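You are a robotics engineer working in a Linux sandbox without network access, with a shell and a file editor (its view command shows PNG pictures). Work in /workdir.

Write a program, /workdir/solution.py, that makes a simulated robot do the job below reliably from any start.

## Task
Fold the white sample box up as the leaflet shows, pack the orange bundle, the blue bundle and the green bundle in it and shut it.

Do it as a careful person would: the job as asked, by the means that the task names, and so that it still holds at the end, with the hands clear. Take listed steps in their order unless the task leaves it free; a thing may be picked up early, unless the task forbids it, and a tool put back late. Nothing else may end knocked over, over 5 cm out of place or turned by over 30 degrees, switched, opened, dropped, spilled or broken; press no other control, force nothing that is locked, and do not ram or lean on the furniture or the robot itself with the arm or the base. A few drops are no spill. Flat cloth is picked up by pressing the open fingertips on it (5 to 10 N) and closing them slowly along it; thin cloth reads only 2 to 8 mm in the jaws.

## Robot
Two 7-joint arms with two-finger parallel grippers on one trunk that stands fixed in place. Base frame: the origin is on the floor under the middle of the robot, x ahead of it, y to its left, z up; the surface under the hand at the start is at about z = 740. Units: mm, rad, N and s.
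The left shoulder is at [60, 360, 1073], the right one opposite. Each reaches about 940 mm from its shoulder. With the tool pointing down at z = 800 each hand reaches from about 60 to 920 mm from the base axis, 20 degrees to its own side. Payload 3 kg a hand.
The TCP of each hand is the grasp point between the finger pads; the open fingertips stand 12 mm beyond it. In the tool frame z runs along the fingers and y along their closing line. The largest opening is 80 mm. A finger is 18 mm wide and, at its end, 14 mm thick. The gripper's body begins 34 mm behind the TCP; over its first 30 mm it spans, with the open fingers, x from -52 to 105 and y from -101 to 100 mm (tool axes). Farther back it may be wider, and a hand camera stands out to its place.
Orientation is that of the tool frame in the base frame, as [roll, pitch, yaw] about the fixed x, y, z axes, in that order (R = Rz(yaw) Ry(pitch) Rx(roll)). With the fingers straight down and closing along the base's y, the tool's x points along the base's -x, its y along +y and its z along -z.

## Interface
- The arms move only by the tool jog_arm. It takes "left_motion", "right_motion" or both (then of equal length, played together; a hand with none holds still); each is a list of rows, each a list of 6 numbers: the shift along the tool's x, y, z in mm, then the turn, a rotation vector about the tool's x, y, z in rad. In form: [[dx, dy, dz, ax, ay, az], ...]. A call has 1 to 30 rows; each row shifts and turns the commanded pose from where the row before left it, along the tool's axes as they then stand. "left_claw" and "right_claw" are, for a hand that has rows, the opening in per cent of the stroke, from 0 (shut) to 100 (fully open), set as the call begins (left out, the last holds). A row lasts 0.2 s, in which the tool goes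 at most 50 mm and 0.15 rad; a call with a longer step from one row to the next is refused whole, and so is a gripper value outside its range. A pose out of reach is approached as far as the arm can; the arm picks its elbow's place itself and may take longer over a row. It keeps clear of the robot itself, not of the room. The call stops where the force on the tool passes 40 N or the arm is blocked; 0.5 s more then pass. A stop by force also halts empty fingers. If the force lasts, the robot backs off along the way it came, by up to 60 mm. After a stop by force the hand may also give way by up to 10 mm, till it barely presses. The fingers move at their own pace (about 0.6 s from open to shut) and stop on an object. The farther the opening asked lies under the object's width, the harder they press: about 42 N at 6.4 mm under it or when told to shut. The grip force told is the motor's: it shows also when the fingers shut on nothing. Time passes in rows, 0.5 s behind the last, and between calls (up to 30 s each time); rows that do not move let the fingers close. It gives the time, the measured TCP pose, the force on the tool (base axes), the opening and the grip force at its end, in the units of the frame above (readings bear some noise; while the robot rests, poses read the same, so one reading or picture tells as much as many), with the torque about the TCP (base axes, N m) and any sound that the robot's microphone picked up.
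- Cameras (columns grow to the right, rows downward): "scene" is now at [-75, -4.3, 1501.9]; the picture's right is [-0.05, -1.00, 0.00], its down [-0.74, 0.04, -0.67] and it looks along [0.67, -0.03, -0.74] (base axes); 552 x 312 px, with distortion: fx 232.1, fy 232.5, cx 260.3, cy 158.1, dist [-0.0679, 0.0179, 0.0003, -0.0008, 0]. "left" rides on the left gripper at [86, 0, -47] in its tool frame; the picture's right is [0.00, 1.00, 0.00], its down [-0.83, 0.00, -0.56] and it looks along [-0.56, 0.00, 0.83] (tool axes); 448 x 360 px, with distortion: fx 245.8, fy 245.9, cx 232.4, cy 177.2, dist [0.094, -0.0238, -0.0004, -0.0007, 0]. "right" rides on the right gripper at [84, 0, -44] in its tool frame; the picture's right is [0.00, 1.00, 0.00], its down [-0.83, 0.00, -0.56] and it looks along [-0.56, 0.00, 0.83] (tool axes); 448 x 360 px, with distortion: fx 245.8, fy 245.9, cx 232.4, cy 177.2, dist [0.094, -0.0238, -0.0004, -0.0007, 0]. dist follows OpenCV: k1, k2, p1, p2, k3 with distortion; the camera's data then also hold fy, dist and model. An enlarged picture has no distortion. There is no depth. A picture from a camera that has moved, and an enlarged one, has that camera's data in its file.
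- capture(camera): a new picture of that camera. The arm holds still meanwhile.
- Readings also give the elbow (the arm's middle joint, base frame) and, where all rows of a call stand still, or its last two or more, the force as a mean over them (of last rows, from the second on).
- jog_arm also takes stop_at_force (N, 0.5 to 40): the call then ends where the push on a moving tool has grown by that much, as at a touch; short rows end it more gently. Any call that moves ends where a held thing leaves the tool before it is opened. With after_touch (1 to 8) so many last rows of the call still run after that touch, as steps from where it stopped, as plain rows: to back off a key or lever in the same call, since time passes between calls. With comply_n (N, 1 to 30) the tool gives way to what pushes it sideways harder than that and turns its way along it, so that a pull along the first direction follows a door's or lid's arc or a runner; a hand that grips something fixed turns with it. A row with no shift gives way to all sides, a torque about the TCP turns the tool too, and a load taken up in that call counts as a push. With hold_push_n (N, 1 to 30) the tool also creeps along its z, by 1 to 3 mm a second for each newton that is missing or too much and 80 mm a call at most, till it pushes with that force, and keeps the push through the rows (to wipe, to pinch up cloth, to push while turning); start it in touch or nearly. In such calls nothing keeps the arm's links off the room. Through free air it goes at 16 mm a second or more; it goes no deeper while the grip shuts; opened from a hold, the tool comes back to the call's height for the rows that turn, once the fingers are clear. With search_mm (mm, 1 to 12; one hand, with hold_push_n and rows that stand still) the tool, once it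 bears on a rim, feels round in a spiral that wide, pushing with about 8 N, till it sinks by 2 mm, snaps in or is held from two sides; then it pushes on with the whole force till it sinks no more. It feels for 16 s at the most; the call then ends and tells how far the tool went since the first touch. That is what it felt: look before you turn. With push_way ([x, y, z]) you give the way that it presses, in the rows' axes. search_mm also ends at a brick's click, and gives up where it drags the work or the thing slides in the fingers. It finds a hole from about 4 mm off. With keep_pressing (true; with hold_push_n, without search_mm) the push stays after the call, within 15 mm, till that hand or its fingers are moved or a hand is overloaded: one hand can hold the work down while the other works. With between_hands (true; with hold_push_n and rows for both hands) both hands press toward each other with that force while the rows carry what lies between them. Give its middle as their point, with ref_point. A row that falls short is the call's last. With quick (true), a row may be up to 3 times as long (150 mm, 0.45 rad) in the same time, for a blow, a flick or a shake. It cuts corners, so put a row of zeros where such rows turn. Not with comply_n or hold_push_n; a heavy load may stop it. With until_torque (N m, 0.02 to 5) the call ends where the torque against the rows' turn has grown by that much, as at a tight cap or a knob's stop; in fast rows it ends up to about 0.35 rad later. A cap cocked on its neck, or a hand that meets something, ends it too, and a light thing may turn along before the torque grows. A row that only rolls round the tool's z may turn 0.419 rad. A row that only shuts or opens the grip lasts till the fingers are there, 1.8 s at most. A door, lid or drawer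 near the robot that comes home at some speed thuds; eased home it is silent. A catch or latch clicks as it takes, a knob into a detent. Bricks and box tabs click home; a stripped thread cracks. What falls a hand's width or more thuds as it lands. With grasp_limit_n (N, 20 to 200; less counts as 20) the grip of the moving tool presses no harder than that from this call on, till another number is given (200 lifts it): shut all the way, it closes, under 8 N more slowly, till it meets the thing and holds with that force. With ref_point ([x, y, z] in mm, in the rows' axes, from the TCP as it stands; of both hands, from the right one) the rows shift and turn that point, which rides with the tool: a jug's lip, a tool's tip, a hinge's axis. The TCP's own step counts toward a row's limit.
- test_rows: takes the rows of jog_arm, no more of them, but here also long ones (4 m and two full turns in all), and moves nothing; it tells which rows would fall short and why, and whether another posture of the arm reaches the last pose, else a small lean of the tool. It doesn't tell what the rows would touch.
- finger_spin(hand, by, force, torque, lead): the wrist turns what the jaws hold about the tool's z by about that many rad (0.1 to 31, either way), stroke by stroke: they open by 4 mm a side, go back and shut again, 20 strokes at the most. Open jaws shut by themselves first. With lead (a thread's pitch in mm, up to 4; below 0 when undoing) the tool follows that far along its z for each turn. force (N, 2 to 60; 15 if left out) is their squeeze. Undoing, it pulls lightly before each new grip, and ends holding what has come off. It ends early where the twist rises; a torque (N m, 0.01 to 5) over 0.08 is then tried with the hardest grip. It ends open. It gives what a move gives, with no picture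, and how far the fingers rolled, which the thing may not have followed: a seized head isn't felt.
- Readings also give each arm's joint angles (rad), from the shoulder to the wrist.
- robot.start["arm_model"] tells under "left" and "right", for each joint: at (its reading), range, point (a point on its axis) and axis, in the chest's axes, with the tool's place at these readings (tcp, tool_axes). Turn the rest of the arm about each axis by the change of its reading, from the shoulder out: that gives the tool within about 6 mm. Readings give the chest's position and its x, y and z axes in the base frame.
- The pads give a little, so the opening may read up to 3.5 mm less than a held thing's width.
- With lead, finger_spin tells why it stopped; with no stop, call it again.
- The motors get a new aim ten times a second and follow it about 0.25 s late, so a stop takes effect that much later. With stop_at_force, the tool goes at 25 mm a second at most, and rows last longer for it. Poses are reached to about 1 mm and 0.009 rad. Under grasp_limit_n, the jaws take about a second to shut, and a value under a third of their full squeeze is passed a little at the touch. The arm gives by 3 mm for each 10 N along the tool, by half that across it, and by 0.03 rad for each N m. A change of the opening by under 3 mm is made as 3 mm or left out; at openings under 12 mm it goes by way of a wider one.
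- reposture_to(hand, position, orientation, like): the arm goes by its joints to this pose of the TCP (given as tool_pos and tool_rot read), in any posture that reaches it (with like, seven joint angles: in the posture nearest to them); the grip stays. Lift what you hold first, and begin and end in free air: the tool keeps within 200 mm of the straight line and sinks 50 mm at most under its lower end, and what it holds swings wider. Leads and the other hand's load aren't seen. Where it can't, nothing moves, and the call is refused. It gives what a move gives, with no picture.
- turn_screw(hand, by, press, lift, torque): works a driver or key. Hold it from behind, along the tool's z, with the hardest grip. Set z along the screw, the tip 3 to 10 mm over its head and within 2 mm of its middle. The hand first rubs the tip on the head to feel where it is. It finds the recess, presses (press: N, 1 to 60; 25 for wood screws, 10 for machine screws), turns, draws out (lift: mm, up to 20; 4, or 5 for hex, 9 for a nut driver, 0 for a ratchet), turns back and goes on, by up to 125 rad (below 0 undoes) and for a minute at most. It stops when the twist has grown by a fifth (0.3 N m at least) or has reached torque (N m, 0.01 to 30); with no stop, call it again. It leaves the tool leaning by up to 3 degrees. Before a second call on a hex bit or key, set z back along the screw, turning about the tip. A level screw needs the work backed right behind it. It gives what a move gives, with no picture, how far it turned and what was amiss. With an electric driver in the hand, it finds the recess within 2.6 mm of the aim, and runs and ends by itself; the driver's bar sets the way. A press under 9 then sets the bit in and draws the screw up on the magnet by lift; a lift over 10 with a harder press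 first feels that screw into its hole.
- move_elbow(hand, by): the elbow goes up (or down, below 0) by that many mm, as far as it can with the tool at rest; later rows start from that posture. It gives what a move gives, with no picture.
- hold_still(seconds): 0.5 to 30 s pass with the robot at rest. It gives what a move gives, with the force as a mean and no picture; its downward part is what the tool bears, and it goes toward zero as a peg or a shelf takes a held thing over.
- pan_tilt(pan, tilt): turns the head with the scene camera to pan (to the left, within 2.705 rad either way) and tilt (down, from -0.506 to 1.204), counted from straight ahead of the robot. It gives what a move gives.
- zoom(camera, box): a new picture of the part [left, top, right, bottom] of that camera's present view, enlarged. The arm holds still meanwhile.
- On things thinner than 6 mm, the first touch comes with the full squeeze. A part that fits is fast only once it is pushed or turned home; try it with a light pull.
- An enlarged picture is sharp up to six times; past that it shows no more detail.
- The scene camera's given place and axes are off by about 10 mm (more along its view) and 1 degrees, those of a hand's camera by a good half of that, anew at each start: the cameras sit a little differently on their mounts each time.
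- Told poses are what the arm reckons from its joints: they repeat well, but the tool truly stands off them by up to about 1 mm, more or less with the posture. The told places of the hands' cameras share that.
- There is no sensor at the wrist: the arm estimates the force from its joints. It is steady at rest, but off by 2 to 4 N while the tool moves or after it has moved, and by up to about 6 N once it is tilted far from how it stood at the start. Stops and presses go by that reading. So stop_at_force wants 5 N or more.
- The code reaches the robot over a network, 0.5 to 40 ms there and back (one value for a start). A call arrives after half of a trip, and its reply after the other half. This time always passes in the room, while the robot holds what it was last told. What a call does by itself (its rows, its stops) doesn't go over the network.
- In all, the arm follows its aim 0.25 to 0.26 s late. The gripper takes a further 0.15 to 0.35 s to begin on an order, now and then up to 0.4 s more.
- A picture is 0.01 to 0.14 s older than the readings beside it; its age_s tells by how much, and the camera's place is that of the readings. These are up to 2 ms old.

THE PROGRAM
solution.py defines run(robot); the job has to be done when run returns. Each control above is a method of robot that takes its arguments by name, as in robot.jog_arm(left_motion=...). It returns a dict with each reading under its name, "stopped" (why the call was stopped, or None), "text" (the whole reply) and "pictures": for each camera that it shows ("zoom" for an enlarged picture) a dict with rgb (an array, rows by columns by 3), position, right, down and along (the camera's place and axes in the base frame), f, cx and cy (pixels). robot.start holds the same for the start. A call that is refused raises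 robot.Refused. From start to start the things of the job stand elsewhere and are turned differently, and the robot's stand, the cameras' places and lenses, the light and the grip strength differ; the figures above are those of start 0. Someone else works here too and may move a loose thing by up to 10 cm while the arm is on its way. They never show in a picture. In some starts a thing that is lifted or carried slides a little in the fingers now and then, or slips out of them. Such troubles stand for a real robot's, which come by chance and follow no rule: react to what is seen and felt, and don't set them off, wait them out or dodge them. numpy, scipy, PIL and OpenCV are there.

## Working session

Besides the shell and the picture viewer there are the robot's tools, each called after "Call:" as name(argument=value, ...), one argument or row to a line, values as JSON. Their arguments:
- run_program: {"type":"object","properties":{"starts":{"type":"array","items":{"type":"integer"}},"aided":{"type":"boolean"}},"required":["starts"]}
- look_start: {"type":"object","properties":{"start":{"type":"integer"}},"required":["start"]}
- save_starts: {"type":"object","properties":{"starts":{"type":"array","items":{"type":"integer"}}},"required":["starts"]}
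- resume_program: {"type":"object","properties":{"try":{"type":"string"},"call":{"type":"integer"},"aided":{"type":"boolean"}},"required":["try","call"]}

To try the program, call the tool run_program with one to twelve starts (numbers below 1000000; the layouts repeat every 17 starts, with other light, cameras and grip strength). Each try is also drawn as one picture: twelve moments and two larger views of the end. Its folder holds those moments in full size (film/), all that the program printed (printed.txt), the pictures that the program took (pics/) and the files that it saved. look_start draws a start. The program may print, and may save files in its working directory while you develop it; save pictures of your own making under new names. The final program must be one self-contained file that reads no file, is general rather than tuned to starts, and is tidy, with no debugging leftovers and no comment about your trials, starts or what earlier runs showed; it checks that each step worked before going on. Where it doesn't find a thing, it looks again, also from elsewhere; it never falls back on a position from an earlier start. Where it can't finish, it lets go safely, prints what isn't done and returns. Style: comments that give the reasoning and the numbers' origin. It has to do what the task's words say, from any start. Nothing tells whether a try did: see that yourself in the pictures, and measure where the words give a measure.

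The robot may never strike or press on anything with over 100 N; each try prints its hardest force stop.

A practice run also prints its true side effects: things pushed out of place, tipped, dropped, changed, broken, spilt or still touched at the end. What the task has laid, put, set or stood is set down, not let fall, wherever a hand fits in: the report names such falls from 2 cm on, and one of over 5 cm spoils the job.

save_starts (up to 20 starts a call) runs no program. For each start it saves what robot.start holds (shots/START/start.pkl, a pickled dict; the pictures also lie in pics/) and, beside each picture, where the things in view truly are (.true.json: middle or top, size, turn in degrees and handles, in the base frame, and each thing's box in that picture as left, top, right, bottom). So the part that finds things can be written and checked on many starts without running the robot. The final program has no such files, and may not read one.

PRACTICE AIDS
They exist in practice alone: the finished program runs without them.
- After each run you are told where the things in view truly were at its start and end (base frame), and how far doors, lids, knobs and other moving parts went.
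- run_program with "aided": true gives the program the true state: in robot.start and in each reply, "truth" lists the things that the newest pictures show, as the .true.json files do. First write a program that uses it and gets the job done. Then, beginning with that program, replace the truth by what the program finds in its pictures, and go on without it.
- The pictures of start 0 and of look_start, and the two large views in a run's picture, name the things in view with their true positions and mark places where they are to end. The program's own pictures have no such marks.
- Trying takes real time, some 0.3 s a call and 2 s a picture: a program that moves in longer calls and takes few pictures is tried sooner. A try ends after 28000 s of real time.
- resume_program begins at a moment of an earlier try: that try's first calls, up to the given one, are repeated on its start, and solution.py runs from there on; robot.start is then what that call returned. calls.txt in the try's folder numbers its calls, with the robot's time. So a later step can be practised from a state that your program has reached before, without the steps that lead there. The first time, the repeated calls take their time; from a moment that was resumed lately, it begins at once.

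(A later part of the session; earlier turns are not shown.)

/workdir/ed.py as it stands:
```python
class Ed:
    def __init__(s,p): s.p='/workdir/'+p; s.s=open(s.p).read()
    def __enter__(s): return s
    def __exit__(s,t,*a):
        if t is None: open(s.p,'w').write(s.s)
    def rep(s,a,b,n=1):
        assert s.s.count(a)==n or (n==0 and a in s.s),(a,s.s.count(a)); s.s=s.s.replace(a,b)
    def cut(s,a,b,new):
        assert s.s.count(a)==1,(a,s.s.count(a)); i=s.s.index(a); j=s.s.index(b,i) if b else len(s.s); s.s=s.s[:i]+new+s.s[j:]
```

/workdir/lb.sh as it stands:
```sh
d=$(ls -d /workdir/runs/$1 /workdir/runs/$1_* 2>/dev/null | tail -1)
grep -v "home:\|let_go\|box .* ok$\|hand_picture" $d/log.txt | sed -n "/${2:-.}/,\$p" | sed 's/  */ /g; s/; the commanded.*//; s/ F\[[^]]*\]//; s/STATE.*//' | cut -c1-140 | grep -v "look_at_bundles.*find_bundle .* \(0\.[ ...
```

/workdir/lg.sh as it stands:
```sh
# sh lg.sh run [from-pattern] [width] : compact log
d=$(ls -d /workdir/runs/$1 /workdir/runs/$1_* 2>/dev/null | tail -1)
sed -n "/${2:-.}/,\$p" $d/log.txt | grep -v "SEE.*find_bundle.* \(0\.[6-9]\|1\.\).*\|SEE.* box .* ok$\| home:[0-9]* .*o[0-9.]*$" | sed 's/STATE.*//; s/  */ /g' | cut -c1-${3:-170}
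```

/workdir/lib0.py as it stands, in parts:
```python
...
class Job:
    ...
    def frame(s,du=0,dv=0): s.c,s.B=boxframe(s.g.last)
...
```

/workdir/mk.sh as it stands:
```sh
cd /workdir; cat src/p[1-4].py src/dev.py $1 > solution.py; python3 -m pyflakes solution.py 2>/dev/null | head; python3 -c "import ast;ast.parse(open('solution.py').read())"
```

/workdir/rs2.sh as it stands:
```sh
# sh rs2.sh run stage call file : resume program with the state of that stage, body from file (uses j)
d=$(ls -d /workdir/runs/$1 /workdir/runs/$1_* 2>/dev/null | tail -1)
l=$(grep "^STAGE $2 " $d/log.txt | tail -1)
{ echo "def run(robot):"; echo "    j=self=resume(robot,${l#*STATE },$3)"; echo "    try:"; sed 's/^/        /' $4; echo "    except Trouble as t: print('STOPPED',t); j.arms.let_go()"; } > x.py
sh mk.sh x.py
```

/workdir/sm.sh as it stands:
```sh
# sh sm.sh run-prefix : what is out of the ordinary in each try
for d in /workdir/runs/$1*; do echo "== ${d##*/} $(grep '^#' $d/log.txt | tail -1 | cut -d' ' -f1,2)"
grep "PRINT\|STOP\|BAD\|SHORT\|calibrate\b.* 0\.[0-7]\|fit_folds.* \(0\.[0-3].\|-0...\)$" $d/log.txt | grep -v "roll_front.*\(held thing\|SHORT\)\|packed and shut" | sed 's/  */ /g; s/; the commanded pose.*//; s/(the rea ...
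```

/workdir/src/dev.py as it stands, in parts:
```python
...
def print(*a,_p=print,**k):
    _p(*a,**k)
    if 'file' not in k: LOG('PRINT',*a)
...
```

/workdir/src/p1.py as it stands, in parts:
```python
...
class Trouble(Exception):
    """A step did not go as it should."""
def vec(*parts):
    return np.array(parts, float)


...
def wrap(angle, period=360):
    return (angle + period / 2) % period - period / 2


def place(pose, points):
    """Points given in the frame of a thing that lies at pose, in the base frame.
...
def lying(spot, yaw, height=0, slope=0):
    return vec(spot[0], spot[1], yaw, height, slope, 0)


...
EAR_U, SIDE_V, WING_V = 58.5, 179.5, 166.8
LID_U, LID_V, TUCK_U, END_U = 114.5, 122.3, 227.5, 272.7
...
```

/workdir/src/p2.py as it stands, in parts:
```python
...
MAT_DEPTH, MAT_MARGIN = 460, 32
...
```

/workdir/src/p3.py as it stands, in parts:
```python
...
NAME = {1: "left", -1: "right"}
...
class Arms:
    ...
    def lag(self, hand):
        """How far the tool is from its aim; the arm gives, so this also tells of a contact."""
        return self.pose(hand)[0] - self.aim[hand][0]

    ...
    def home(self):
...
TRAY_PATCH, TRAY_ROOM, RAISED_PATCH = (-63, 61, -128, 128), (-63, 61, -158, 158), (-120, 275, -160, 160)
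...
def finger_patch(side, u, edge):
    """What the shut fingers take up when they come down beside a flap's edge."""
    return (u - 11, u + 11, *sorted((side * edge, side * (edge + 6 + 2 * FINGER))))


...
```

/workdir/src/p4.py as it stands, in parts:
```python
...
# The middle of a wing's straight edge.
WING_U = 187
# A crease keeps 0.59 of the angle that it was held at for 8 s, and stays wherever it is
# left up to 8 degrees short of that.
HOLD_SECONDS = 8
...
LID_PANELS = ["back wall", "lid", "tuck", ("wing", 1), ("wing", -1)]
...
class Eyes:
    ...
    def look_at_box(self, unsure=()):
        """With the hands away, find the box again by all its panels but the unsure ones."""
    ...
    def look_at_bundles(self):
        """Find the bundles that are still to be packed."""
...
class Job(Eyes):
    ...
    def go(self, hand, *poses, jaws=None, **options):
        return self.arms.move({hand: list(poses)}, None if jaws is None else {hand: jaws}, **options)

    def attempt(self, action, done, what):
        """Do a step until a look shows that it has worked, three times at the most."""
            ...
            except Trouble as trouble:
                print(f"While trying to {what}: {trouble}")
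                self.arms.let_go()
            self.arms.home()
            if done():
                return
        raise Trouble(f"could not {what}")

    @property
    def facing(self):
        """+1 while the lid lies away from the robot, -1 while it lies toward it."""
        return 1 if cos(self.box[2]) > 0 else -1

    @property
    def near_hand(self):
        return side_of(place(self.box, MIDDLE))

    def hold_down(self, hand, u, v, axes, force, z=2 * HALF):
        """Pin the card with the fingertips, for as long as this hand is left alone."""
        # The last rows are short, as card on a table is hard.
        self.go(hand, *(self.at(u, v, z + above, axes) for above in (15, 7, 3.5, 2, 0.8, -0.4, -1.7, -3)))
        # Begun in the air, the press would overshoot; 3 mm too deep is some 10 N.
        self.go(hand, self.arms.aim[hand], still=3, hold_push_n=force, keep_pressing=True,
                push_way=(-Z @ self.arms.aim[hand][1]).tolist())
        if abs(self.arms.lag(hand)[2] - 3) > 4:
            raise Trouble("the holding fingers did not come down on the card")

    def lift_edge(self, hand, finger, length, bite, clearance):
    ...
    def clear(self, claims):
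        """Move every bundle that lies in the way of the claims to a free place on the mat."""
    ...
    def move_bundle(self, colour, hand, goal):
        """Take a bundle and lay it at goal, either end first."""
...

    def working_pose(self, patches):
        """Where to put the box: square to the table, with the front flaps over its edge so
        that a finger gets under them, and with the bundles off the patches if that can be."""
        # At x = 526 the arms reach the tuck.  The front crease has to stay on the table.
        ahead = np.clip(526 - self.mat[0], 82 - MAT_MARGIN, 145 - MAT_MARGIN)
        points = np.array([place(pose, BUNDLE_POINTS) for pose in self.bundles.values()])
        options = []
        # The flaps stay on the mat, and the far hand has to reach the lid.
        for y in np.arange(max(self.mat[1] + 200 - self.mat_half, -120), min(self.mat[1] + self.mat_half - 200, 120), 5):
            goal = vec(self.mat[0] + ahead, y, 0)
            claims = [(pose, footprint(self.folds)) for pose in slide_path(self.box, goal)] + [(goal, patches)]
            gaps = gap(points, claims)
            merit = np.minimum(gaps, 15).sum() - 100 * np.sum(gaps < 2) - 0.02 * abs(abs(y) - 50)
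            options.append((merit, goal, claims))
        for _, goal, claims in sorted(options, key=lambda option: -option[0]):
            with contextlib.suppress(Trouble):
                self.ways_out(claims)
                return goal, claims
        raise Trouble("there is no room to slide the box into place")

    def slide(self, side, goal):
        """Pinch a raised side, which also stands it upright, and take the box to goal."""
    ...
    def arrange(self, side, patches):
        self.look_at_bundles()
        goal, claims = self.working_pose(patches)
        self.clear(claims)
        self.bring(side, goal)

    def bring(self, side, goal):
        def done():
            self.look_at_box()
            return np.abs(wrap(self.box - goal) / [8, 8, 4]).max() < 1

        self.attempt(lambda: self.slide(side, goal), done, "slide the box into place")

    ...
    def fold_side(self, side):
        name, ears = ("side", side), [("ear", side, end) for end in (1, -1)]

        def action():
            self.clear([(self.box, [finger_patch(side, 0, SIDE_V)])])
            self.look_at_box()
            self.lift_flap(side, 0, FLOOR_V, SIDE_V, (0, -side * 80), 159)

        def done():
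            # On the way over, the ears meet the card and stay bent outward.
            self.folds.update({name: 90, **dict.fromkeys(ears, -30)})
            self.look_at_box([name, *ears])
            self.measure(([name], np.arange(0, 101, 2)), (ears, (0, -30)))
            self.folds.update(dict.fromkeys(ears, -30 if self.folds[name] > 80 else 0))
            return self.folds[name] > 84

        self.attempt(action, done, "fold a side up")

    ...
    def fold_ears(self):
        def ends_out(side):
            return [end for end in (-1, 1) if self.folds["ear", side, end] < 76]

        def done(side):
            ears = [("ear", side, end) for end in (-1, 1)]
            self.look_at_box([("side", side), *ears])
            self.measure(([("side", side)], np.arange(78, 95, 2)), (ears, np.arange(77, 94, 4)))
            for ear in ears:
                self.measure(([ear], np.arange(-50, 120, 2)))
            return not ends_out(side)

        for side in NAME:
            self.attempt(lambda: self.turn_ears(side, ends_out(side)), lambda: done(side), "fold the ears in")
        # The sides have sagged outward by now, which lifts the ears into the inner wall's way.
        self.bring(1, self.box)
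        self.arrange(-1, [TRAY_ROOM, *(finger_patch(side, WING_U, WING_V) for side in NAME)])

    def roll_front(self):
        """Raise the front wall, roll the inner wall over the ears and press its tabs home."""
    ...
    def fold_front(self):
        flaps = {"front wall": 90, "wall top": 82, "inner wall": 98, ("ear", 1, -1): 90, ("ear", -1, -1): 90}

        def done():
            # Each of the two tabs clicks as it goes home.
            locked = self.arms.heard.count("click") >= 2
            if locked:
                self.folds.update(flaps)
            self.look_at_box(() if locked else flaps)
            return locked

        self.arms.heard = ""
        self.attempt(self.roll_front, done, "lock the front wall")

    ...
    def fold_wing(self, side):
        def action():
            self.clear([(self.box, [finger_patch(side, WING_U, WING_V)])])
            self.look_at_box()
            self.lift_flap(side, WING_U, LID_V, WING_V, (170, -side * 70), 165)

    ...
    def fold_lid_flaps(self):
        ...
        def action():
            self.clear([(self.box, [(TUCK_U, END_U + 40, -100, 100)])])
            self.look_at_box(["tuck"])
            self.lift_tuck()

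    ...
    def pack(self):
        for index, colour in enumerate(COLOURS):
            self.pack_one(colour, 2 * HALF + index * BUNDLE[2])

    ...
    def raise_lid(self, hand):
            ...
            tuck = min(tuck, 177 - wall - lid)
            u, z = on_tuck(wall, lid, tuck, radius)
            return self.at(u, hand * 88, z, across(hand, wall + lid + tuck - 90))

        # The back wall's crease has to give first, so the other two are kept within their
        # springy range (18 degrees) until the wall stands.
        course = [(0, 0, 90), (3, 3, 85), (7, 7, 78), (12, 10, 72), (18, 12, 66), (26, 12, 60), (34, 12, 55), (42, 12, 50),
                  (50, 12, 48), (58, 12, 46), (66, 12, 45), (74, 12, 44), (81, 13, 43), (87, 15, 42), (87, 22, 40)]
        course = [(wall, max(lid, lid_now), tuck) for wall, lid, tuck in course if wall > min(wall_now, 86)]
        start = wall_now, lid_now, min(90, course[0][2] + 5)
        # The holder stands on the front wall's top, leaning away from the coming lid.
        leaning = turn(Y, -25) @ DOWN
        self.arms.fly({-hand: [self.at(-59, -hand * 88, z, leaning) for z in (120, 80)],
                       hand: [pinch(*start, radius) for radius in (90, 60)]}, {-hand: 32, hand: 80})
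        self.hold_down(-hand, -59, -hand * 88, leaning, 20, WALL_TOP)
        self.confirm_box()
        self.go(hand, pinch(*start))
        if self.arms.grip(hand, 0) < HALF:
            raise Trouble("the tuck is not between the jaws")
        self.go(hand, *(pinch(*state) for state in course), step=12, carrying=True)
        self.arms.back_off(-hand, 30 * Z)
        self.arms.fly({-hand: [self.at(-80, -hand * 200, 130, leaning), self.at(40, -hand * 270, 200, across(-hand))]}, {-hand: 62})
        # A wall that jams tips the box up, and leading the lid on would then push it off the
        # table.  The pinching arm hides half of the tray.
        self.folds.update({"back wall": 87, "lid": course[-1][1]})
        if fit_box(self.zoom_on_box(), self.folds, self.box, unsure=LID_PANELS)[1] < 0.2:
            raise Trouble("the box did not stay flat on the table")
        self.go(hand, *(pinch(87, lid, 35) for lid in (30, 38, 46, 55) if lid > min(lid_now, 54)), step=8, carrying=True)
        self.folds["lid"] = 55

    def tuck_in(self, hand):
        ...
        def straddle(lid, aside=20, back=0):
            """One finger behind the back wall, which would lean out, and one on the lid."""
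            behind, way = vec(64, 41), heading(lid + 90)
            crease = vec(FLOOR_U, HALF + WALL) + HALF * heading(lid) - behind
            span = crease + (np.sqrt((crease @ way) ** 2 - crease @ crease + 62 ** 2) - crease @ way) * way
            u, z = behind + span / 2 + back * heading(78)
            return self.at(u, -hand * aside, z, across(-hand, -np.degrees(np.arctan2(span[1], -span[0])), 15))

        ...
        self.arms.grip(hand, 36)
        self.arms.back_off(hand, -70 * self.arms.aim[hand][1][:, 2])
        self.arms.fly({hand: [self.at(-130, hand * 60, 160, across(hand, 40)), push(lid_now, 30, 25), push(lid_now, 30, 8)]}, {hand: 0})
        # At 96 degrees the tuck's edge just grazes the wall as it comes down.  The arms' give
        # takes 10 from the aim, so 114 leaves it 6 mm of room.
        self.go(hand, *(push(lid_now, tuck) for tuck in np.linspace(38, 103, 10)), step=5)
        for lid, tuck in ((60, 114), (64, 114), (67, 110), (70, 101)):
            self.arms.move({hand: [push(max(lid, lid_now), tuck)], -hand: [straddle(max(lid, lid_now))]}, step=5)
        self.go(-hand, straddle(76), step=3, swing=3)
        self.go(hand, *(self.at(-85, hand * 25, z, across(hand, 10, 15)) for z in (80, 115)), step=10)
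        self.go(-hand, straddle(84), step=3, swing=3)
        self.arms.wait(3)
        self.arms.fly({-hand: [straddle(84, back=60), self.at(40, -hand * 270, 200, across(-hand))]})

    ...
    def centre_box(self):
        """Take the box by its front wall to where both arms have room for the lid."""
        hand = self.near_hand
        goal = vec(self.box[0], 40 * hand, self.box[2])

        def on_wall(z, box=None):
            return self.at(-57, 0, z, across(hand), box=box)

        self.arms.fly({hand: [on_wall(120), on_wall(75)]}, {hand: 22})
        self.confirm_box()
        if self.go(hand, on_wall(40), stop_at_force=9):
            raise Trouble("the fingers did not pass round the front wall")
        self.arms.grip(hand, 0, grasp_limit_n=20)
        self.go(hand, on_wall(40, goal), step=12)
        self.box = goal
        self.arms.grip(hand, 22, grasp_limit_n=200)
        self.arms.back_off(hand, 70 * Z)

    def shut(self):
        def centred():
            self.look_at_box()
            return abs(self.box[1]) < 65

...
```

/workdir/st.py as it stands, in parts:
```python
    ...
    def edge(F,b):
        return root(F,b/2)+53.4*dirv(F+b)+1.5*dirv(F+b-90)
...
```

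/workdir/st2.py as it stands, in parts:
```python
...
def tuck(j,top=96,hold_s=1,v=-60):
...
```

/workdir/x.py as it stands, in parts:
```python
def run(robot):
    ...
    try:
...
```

```bash
cd /workdir && cat > e1.py <<'E'
from ed import Ed
with Ed('src/p4.py') as e:
    e.rep('''        course = [(wall, max(lid, lid_now), tuck) for wall, lid, tuck in course if wall > min(wall_now, 86)]
''','''        # Once the lid is 22 degrees past upright, the pinching hand is about to meet the holder.
        course = [(wall, max(lid, lid_now), tuck) for wall, lid, tuck in course if wall_now < wall <= 112 - lid_now]
''')
    e.rep('''        self.folds.update({"back wall": 87, "lid": course[-1][1]})
''','''        self.folds.update(zip(LID_PANELS, course[-1]))
''')
    e.rep('''for lid in (30, 38, 46, 55) if lid > min(lid_now, 54)), step=8, carrying=True)
        self.folds["lid"] = 55
''','''for lid in (30, 38, 46, 55) if lid > min(lid_now, 54)), step=8, carrying=True)
        self.folds.update({"back wall": 87, "lid": 55})
''')
    e.rep('''        self.go(-hand, straddle(76), step=3, swing=3)
''','''        self.go(-hand, straddle(76), step=3, swing=3)
        # The lid's own spring holds the hand 4 mm back, a tuck that stands on the wall twice that.
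        if self.arms.lag(-hand)[2] > 7:
            raise Trouble("the tuck has come down on the front wall")
''')
    e.rep('''        # At x = 526 the arms reach the tuck.  The front crease has to stay on the table.
        ahead = np.clip(526 - self.mat[0], 82 - MAT_MARGIN, 145 - MAT_MARGIN)
''','')
    e.rep("goal = vec(self.mat[0] + ahead, y, 0)","goal = vec(self.working_x, y, 0)")
    e.rep('''    def working_pose(self, patches):''','''    @property
    def working_x(self):
        """At x = 526 the arms reach the tuck.  The front crease has to stay on the table and
        the front flaps' last 30 mm beyond its edge."""
        table_edge = self.mat[0] - MAT_MARGIN
        return np.clip(526, table_edge + 82, table_edge + 145)

    def in_place(self, half_width):
        """Whether the box is near enough to a working pose, and within half_width of the middle."""
        return np.abs(wrap(self.box - (self.working_x, 0, 0)) / (15, half_width, 8)).max() < 1

    def working_pose(self, patches):''')
    e.rep('''    def bring(self, side, goal):''','''    def look_at_work(self, unsure=()):
        """Find the box, and take it back to a working pose if it has been moved."""
        self.look_at_box(unsure)
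        if not self.in_place(135) and not self.packed:
            self.arrange(self.near_hand, WING_ROOM)

    def bring(self, side, goal):''')
    e.rep("self.arrange(-1, [TRAY_ROOM, *(finger_patch(side, WING_U, WING_V) for side in NAME)])","self.arrange(-1, WING_ROOM)")
    e.rep('''WING_U = 187
''','''WING_U = 187
WING_ROOM = [TRAY_ROOM, *(finger_patch(side, WING_U, WING_V) for side in NAME)]
''')
    e.rep('''            self.clear([(self.box, [finger_patch(side, WING_U, WING_V)])])
            self.look_at_box()
''','''            self.look_at_work()
            self.clear([(self.box, [finger_patch(side, WING_U, WING_V)])])
''')
    e.rep('''            self.clear([(self.box, [(TUCK_U, END_U + 40, -100, 100)])])
            self.look_at_box(["tuck"])
''','''            self.look_at_work(["tuck"])
            self.clear([(self.box, [(TUCK_U, END_U + 40, -100, 100)])])
''')
    e.rep('''            self.look_at_box(() if locked else flaps)
''','''            self.look_at_work(() if locked else flaps)
''')
    e.rep("goal = vec(self.box[0], 40 * hand, self.box[2])","goal = vec(self.working_x, 40 * hand, 0)")
    e.rep("return abs(self.box[1]) < 65","return self.in_place(65)")
E
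python3 e1.py; grep -n "look_at_box()" src/p4.py; sed -n '/def clear/,/def ways_out/p' src/p4.py
```

```text
448:            self.look_at_box()
484:            self.look_at_box()
700:            self.look_at_box()
708:            self.look_at_box()
868:            self.look_at_box()
    def clear(self, claims):
        """Move every bundle that lies in the way of the claims to a free place on the mat."""
        for _ in range(6):
            self.look_at_bundles()
            moves = self.ways_out(claims)
            if not moves:
                return
            try:
                self.move_bundle(*moves[0])
            except Trouble as trouble:
                print(f"While making room: {trouble}")
                self.arms.let_go()
        raise Trouble("could not get the bundles out of the way")

    def ways_out(self, claims):
```

```bash
cd /workdir && cat > e1.py <<'E'
from ed import Ed
with Ed('src/p4.py') as e:
    e.cut('''    def look_at_work(self, unsure=()):''','''    def bring(self, side, goal):''','''    def make_ready(self, patches, unsure=()):
        """Take the box back to a working pose if it has been moved, and clear patches of its frame."""
        if not self.in_place(135) and not self.packed:
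            self.arrange(self.near_hand, WING_ROOM)
        self.clear([(self.box, patches)])
        self.look_at_box(unsure)

''')
    e.rep('''            self.look_at_work()
            self.clear([(self.box, [finger_patch(side, WING_U, WING_V)])])
''','''            self.make_ready([finger_patch(side, WING_U, WING_V)])
''')
    e.rep('''            self.look_at_work(["tuck"])
            self.clear([(self.box, [(TUCK_U, END_U + 40, -100, 100)])])
''','''            self.make_ready([(TUCK_U, END_U + 40, -100, 100)], ["tuck"])
''')
    e.rep('''            self.look_at_work(() if locked else flaps)
''','''            self.look_at_box(() if locked else flaps)
''')
    e.rep('''        def done():
            # Each of the two tabs clicks''','''        def action():
            self.make_ready([TRAY_PATCH], flaps)
            self.roll_front()

        def done():
            # Each of the two tabs clicks''')
    e.rep('''self.attempt(self.roll_front, done,''','''self.attempt(action, done,''')
E
python3 e1.py; sed -n '/def fold_front/,/def wing_stands/p' src/p4.py; python3 off.py 0 1 2 5 2>&1 | cut -c1-150
```

```text
    def fold_front(self):
        flaps = {"front wall": 90, "wall top": 82, "inner wall": 98, ("ear", 1, -1): 90, ("ear", -1, -1): 90}

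        def action():
            self.make_ready([TRAY_PATCH], flaps)
            self.roll_front()

        def done():
            # Each of the two tabs clicks as it goes home.
            locked = self.arms.heard.count("click") >= 2
            if locked:
                self.folds.update(flaps)
            self.look_at_box(() if locked else flaps)
            return locked

        self.arms.heard = ""
        self.attempt(action, done, "lock the front wall")

    def wing_stands(self, side):
0 fold_ears      arms  50 nub/nub | short 0 0 | low 46 lbody | q4min 1.25 | lim 0.42 l2 | xmax 812  [526. -60.   0.]
0 shut           arms  28 nub/l6 | short 0 0 | low 24 rnub | q4min 1.16 | lim 0.11 r4 | xmax 861  [526. -60.   0.]
   aside blue -1 [ 593. -362. -171.] -> [ 588. -363. -180.]
1 fold_ears      arms  50 nub/nub | short 0 0 | low 46 lbody | q4min 1.10 | lim 0.38 l2 | xmax 812  [526. -95.   0.]
   aside orange 1 [646. 133.  -4.] -> [756. 153.   0.]
   aside blue -1 [ 666. -374.   -5.] -> [ 708. -375.    0.]
2 fold_ears      arms  50 nub/nub | short 0 0 | low 46 rbody | q4min 1.06 | lim 0.37 r4 | xmax 812  [526. -85.   0.]
2 shut           arms  28 nub/l6 | short 0 0 | low 24 rnub | q4min 1.23 | lim 0.06 l7 | xmax 861  [526. -40.   0.]
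   aside orange 1 [ 711.   88. -170.] -> [ 577.  109. -180.]
5 fold_ears      arms  50 nub/nub | short 0 0 | low 46 lbody | q4min 1.01 | lim 0.35 l2 | xmax 812  [526. -90.   0.]
```

```bash
cd /workdir && cat > e1.py <<'E'
from ed import Ed
with Ed('src/p4.py') as e:
    e.cut('''    def make_ready(self''','''    def bring(self, side, goal):''','''    def make_ready(self, patches, unsure=()):
        """Clear patches of the box's frame, and take the box back if it has been moved far."""
        self.clear([(self.box, patches)])
        self.look_at_box(unsure)
        if not self.in_place(135) and not self.packed:
            self.arrange(self.near_hand, WING_ROOM + patches)

''')
    e.rep('''            self.make_ready([TRAY_PATCH], flaps)
            self.roll_front()
''','''            self.make_ready([TRAY_PATCH], unsure)
            unsure.extend(flaps)
            self.roll_front()
''')
    e.rep('''                self.folds.update(flaps)
            self.look_at_box(() if locked else flaps)
            return locked

        self.arms.heard = ""
''','''                self.folds.update(flaps)
                unsure.clear()
            self.look_at_box(unsure)
            return locked

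        self.arms.heard, unsure = "", []
''')
E
python3 e1.py
cat > b.py <<'E'
orf=Job.roll_front; once=[1]
def rf(s):
    if once:
        once.pop(); old=s.box.copy(); s.slide(1,old+vec(45,-25,14)); s.arms.home(); s.box=old
    orf(s)
Job.roll_front=rf
self.fold_front(); self.fold_lid_flaps()
# hem orange in with green
self.look_at_bundles(); o=self.bundles['orange']
self.move_bundle('green',1,lying(place(o,(0,55,0)),o[2])); self.arms.home()
self.pack(); self.shut()
E
sh rs2.sh 063_start12 fold_front 179 b.py; grep "STAGE fold_front" runs/063_start12/log.txt | grep -o "'bundles.*"; grep "STAGE fold_front" runs/063_start12/log.txt | grep -o "'box.*'white"
```

```text
'bundles': {'orange': [676.81041, 272.4504, 358.3271, 0.0, 0.0, 0.0], 'blue': [629.82421, -202.50034, 188.71835, 0.0, 0.0, 0.0], 'green': [700.11129, 355.33635, -1.16233, 0.0, 0.0, 0.0]}, 'packed': []}
'box': [526.64, 44.7, -0.05], 'mat': [476.45, 74.91, 0.0], 'mat_half': 310.0, 'white
```

Call:
resume_program(
  try="063_start12",
  call=179,
  aided=true,
)

```text
start 12: the program ran to its end; ended at 722 s after 290 calls; force stops 0; side effects: none; picture: runs/066_start12/film.png
truly, at the start (base frame, mm): white sample box middle [590.0, 48.0, 741.0], turned -95.0 degrees; orange bundle middle [677.0, 274.0, 748.0], turned -2.0 degrees; white sample box inside top [592.0, 47.0, 743.0], turned -95.0 degrees; blue bundle middle [630.0, -202.0, 748.0], turned -171.0 degrees; green bundle middle [700.0, 357.0, 748.0], turned -1.0 degrees; white sample box left front ear middle [515.0, 207.0, 741.0], turned to -0.0 degrees (shut 90.0, open 0.0); wire staple middle [645.0, -305.0, 757.0], turned -90.0 degrees; wire staple middle [690.0, -305.0, 757.0], turned -90.0 degrees;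 wire staple middle [600.0, -305.0, 757.0], turned -90.0 degrees; white sample box left side middle [603.0, 200.0, 741.0], turned to 0.0 degrees (shut 90.0, open 0.0); white sample box right back ear middle [665.0, -112.0, 741.0], turned to 0.0 degrees (shut 90.0, open 0.0); black thumb nut middle [650.0, 458.0, 747.0], turned -90.0 degrees; white sample box right side middle [578.0, -105.0, 741.0], turned to 0.0 degrees (shut 90.0, open 0.0); white sample box right lid wing middle [753.0, -107.0, 741.0], turned to 0.0 degrees (shut 90.0, open 0.0); white sample box left back ear middle [690.0, 193.0, 741.0], turned to 0.0 degrees (shut 90.0, open 0.0); scrap tray middle [540.0, 560.0, 752.0], turned -90.0 degrees
truly, at the end (base frame, mm): white sample box middle [527.0, 42.0, 741.0], turned -90.0 degrees; orange bundle middle [531.0, 41.0, 751.0], turned -91.0 degrees; green bundle middle [529.0, 41.0, 783.0], turned -90.0 degrees; notched rail middle [570.0, -505.0, 753.0], turned -90.0 degrees; wire staple middle [600.0, -305.0, 757.0], turned -90.0 degrees; scrap tray middle [540.0, 560.0, 752.0], turned -90.0 degrees; black thumb nut middle [650.0, 458.0, 747.0], turned -90.0 degrees; wire staple middle [645.0, -305.0, 757.0], turned -90.0 degrees; wire staple middle [690.0, -305.0, 757.0], turned -90.0 degrees; black thumb nut middle [720.0, 458.0, 747.0], turned -90.0 degrees; white sample box left side middle [527.0, 168.0, 768.0], turned to 90.5 degrees (shut 90.0, open 0.0); white sample box left lid wing middle [531.0, 162.0, 776.0], turned to 96.9 degrees (shut 90.0, open 0.0); clamp bar middle [720.0, 515.0, 744.0], turned 0.0 degrees; white sample box left front ear middle [469.0, 139.0, 768.0], turned to 89.6 degrees (shut 90.0, open 0.0); white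 sample box left back ear middle [586.0, 139.0, 768.0], turned to 89.5 degrees (shut 90.0, open 0.0); black thumb nut middle [790.0, 458.0, 747.0], turned -90.0 degrees
truly, parts that move: white sample box left front ear turns from 90 (shut) to 0 (open) degrees: -0 at the start, -64.6 to 146.9 on the way, 89.6 at the end; white sample box left side turns from 90 (shut) to 0 (open) degrees: 0 at the start, 0 to 156.6 on the way, 90.5 at the end; white sample box right back ear turns from 90 (shut) to 0 (open) degrees: 0 at the start, -57.1 to 148 on the way, 89.5 at the end; white sample box right side turns from 90 (shut) to 0 (open) degrees: 0 at the start, 0 to 154.3 on the way, 90.3 at the end; white sample box right lid wing turns from 90 (shut) to 0 (open) degrees: 0 at the start, 0 to 161.7 on the way, 95.6 at the end; white sample box left back ear turns from 90 (shut) to 0 (open) degrees: 0 at the start, -64.6 to 147.9 on the way, 89.5 at the end; white sample box left lid wing turns from 90 (shut) to 0 (open) degrees: 0 at the start, 0 to 164.6 on the way, 96.9 at the end; white sample box back wall turns from 90 (shut) to 0 (open) degrees: -0 at the start, -1.2 to 90.5 on the way, 87.6 at the end
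While trying to lock the front wall: the box has been moved
```

```bash
cd /workdir && sh sm.sh 066; sh lg.sh 066 . 170 | cut -d' ' -f1,3- | grep -v "home" | sed -n '1,32p'; sh lb.sh 066 "way_in" | head -24
```

```text
== 066_start12 #467 t722
PRINT While trying to lock the front wall: the box has been moved
#205 t342 home:681 l F[0 0 0] d[ 64.7 -245. -87.2] o80.0 r F[ 1 -1 -2] d[-163.8 284.9 -78. ] o0.0 LIM4:0.10 SHORT rightrow 3 (row 3: the arm would meet the robot's body; short by 10.0 mm and
#358 t566 descend:1043 l F[1 0 0] d[ 1.3 0.4 11.6] o43.7 or=(677,273,748,-2,0) gr=(680,328,760,-2,0) STOP stopped in row 1 (left hand): the force on the tool changed by as much as was asked
 SEE confirm_box box [527.1 41. 0.1] 0.33 err [-2.4 -1.5 -0.9] BAD
#418 t641 descend:1043 l F[ 0 -1 1] d[-0.6 -0.7 3.5] o43.6 gr=(531,42,783,-89,0) STOP stopped in row 2 (left hand): the force on the tool changed by as much as was asked
#180 picture:780 capture box=(526,45,0,0) or=(677,274,748,-2,0) bl=(630,-202,748,-171,0) gr=(700,357,748,-1,0) LS=90.3 LF=84.7 LB=85.8
STAGE call 180 
#187 slide:1158 l F[0 0 0] d[-1.2 0.2 -1.8] o35.8 FW=0.4 BW=-0.2 WT=-0.0 LW=0.1 IW=-0.0 LID=0.1 RF=86.5 RB=85.4
#188 slide:1158 l F[ 0 0 -1] d[-0.4 0.5 0.5] o35.8
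#190 slide:1160 l F[-1 0 0] d[0.2 0.6 0.1] o35.8
#191 slide:1161 l F[-1 -1 0] d[0.2 0.6 0. ] o2.8
#192 slide:1162 l F[0 1 0] d[0.1 0.6 0. ] o2.8 box=(572,20,14,0) LS=89.8
#193 slide:1164 l F[0 1 0] d[0.2 0.9 0. ] o23.8
#194 slide:1165 l F[0 0 0] d[-0.3 -1. -0.1] o23.8
#196 roll_front:1314 l F[-1 1 0] d[-0.1 0.3 0.8] o80.0 r F[4 2 0] d[-1.2 -0.5 0.9] o0.0 RS=89.7
#197 hold_down:969 l F[-2 3 8] d[-0.1 0.3 4. ] o80.0
#198 hold_down:971 l F[-6 7 24] d[-0.1 0.2 3.9] o80.0
PRINT trying to lock the front wall: the box has been moved
#200 let_go:674 l F[-6 7 24] d[ 0.2 -0.1 0. ] o80.0
#201 let_go:675 l F[0 0 0] d[ -0.5 -0.5 -11.1] o80.0
#202 let_go:676 l F[-1 0 -1] d[0.5 0.2 0.2] o80.0
#203 let_go:675 r F[ 2 0 -1] d[ 0. -0.6 -0.4] o0.0
#204 let_go:676 r F[ 2 0 -2] d[ 0.3 -0.2 -0.1] o0.0
#225 slide:1158 l F[ 0 -1 1] d[ 0.3 0.3 -2.6] o36.2
#226 slide:1158 l F[0 0 0] d[ 0.6 0.4 -0.3] o36.2
#228 slide:1160 l F[0 0 0] d[0.4 0.8 0. ] o36.2
#229 slide:1161 l F[0 0 0] d[0.4 0.8 0. ] o2.8 box=(573,20,15,0)
#230 slide:1162 l F[0 0 0] d[-0.5 -0.2 0.1] o2.8 box=(527,44,1,0)
#231 slide:1164 l F[-1 0 0] d[ 0.4 -0.3 -0.1] o23.8 box=(527,45,0,0)
#232 slide:1165 l F[ 0 -1 -1] d[-0.5 0.1 -0.3] o23.8
#235 roll_front:1314 l F[0 1 0] d[1. 0.4 1.3] o79.9 r F[ 1 2 -1] d[-0.1 1.4 0.8] o0.0
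#236 hold_down:969 l F[-2 2 6] d[ 1.8 -0.3 4. ] o79.6 box=(527,44,0,0)
#237 hold_down:971 l F[-5 7 24] d[ 1.9 -0.3 3.8] o79.6
#239 roll_front:1319 r F[ 1 1 -1] d[-0.3 0.5 0.8] o0.0
#240 roll_front:1320 r F[ 0 2 -2] d[0. 0.4 1.2] o0.0 IW=6.6 WT=7.4 RF=88.4 FW=72.4 LS=88.3 RS=89.2 LF=88.1
#241 roll_front:1321 r F[2 2 0] d[0.2 1.1 1.1] o0.0 IW=1.4 WT=1.4 FW=33.0 RF=86.7 LF=85.5
#242 roll_front:1322 r F[3 1 0] d[0.2 0.6 1.2] o40.0
 way_in ('green', 1) (0, np.float64(19.424147571501344))
#356 t564 take:1106 l d[-0.4 0.5 -0.5] o43.7 gr=(700,355,748,-1,0)
#357 t565 move_bundle:1085 l d[-0.1 0.2 -0.4] o43.7 gr=(679,327,772,-2,0)
#358 t566 descend:1043 l d[ 1.3 0.4 11.6] o43.7 or=(677,273,748,-2,0) gr=(680,328,760,-2,0) STOP stopped in row 1 (left hand): the force on 
#359 t568 move_bundle:1097 l d[-0.9 -0.1 0.2] o52.7 or=(676,269,748,-2,0) gr=(679,328,748,-2,0)
 way_in ('orange', 1) (125, np.float64(1.2061464686996857))
#371 t583 take:1105 l d[-0.5 -0.5 0.1] o52.7 gr=(659,330,748,-3,0)
#372 t585 take:1106 l d[-0.6 -0.3 0. ] o43.7 or=(676,268,748,-3,0)
#373 t588 move_bundle:1085 l d[-0.4 0.3 0.7] o43.7 or=(532,41,820,-89,0)
 SEE confirm_box box [527.1 41. 0.1] 0.33 err [-2.4 -1.5 -0.9] BAD
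#375 t588 zoom:789 zoom or=(532,40,821,-89,0)
 SEE bundle_near:902 find_bundle orange [533.3 40.3 271. ] 0.56
#376 t589 move_bundle:1088 l d[-0.8 0.6 1. ] o43.7 or=(532,42,821,-89,0)
#377 t592 descend:1043 l d[-0.6 -0.4 0.5] o43.7 or=(532,41,755,-89,0)
#378 t594 move_bundle:1097 l d[-0.5 -0.4 0.6] o52.7 or=(533,41,751,-90,0)
 SEE bundle_near:902 find_bundle orange [533. 28.5 90.1] 0.57
 way_in ('blue', -1) (0, np.float64(72.08634572173727))
#393 t610 take:1106 r d[-1. -1.2 -0.4] o43.6 bl=(630,-203,748,-171,0)
#394 t613 move_bundle:1085 r d[-0.9 -0.1 -1. ] o43.6 bl=(531,43,820,-89,0)
#395 t613 zoom:789 zoom bl=(532,43,819,-89,0)
#396 t613 zoom:789 zoom bl=(532,42,819,-89,0)
 SEE bundle_near:902 find_bundle blue [531.9 42. 271.4] 0.52
#398 t617 descend:1043 r d[-0.9 -0.8 -0.6] o43.6 bl=(532,42,767,-89,0)
 SEE bundle_near:902 find_bundle blue [532.1 28.7 91.2] 0.59
```

```bash
cd /workdir; cat src/p[1-4].py > final.py; wc -l final.py; awk 'length>120{print FILENAME":"FNR": "length}' src/p[1-4].py | wc -l; awk 'length>120' src/p[1-4].py; python3 - <<'E'
import ast,re
s=open('/workdir/final.py').read(); t=ast.parse(s)
names=set()
for n in ast.walk(t):
    if isinstance(n,(ast.FunctionDef,ast.ClassDef)): names.add(n.name)
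    if isinstance(n,ast.Name) and isinstance(n.ctx,ast.Store): names.add(n.id)
    if isinstance(n,ast.arg): names.add(n.arg)
print([n for n in names if len(re.findall(r'\b'+n+r'\b',s))<2])
E
```

```text
1641 final.py
19
    lies = [(height, 0) for height in (3, 25, 50)] + [(3 + 111 * abs(sin(slope)), slope) for slope in (-24, -12, 12, 24)]
        reply = self.arms.call("zoom", camera="scene", box=np.r_[middle - half, middle + half].round().astype(int).tolist())
        return gap(place(pose, BUNDLE_POINTS * [1, 0.7, 1]), [(self.box, footprint(self.folds)), *self.others(colour)]) == 0
                pose, share = find_bundle(view, colour, self.white, place(self.mat, (200, 0, 0)), 420, np.arange(0.0, 360, 4))
                    pose, share = find_bundle_astray(self.hand_picture(side_of(pose), over, DOWN), colour, self.white, pose)
            if colour in self.packed or gap(place(pose, BUNDLE_POINTS), claims) > 2 and not self.on_something(colour, pose):
            room = min(gap(points, self.others(colour, tips)), gap(points, [(self.box, footprint(self.folds, tips))]) - 9)
                self.go(hand, shifted(self.arms.aim[hand], (lifted[0] - self.arms.aim[hand][0]) * Z), lifted, carrying=True)
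        for y in np.arange(max(self.mat[1] + 200 - self.mat_half, -120), min(self.mat[1] + self.mat_half - 200, 120), 5):
                       hand: [self.at(-30, 120 * hand, 130, across(hand)), shifted(before, 110 * Z), shifted(before, 60 * Z)]},
        self.go(hand, *(under(*state) for state in ((-4, 0), (3, 3), (10, 7), (20, 9), (32, 9), (45, 9), (60, 9), (75, 9))), step=8)
        self.go(hand, *(back(u, z) for u, z in ((-138, 64), (-108, 89), (-70, 97), (-52, 96), (-39, 91), (-25, 78))), step=8)
        course = [(0, 0, 90), (3, 3, 85), (7, 7, 78), (12, 10, 72), (18, 12, 66), (26, 12, 60), (34, 12, 55), (42, 12, 50),
        self.arms.fly({-hand: [self.at(-80, -hand * 200, 130, leaning), self.at(40, -hand * 270, 200, across(-hand))]}, {-hand: 62})
        self.go(hand, *(pinch(87, lid, 35) for lid in (30, 38, 46, 55) if lid > min(lid_now, 54)), step=8, carrying=True)
        self.arms.fly({-hand: [straddle(lid_now, 200, 60), straddle(lid_now, back=50), straddle(lid_now, back=15)]}, {-hand: 62})
        self.arms.fly({hand: [self.at(-130, hand * 60, 160, across(hand, 40)), push(lid_now, 30, 25), push(lid_now, 30, 8)]}, {hand: 0})
            self.folds, clearness = fit_folds(self.zoom_on_box(["floor"]), self.box, self.folds, (["lid"], range(70, 96)))
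                clearness = self.measure((["back wall", "lid"], LID_STATES), (["tuck"], (48, 56)), (LID_PANELS[3:], [96]))
['run']
```

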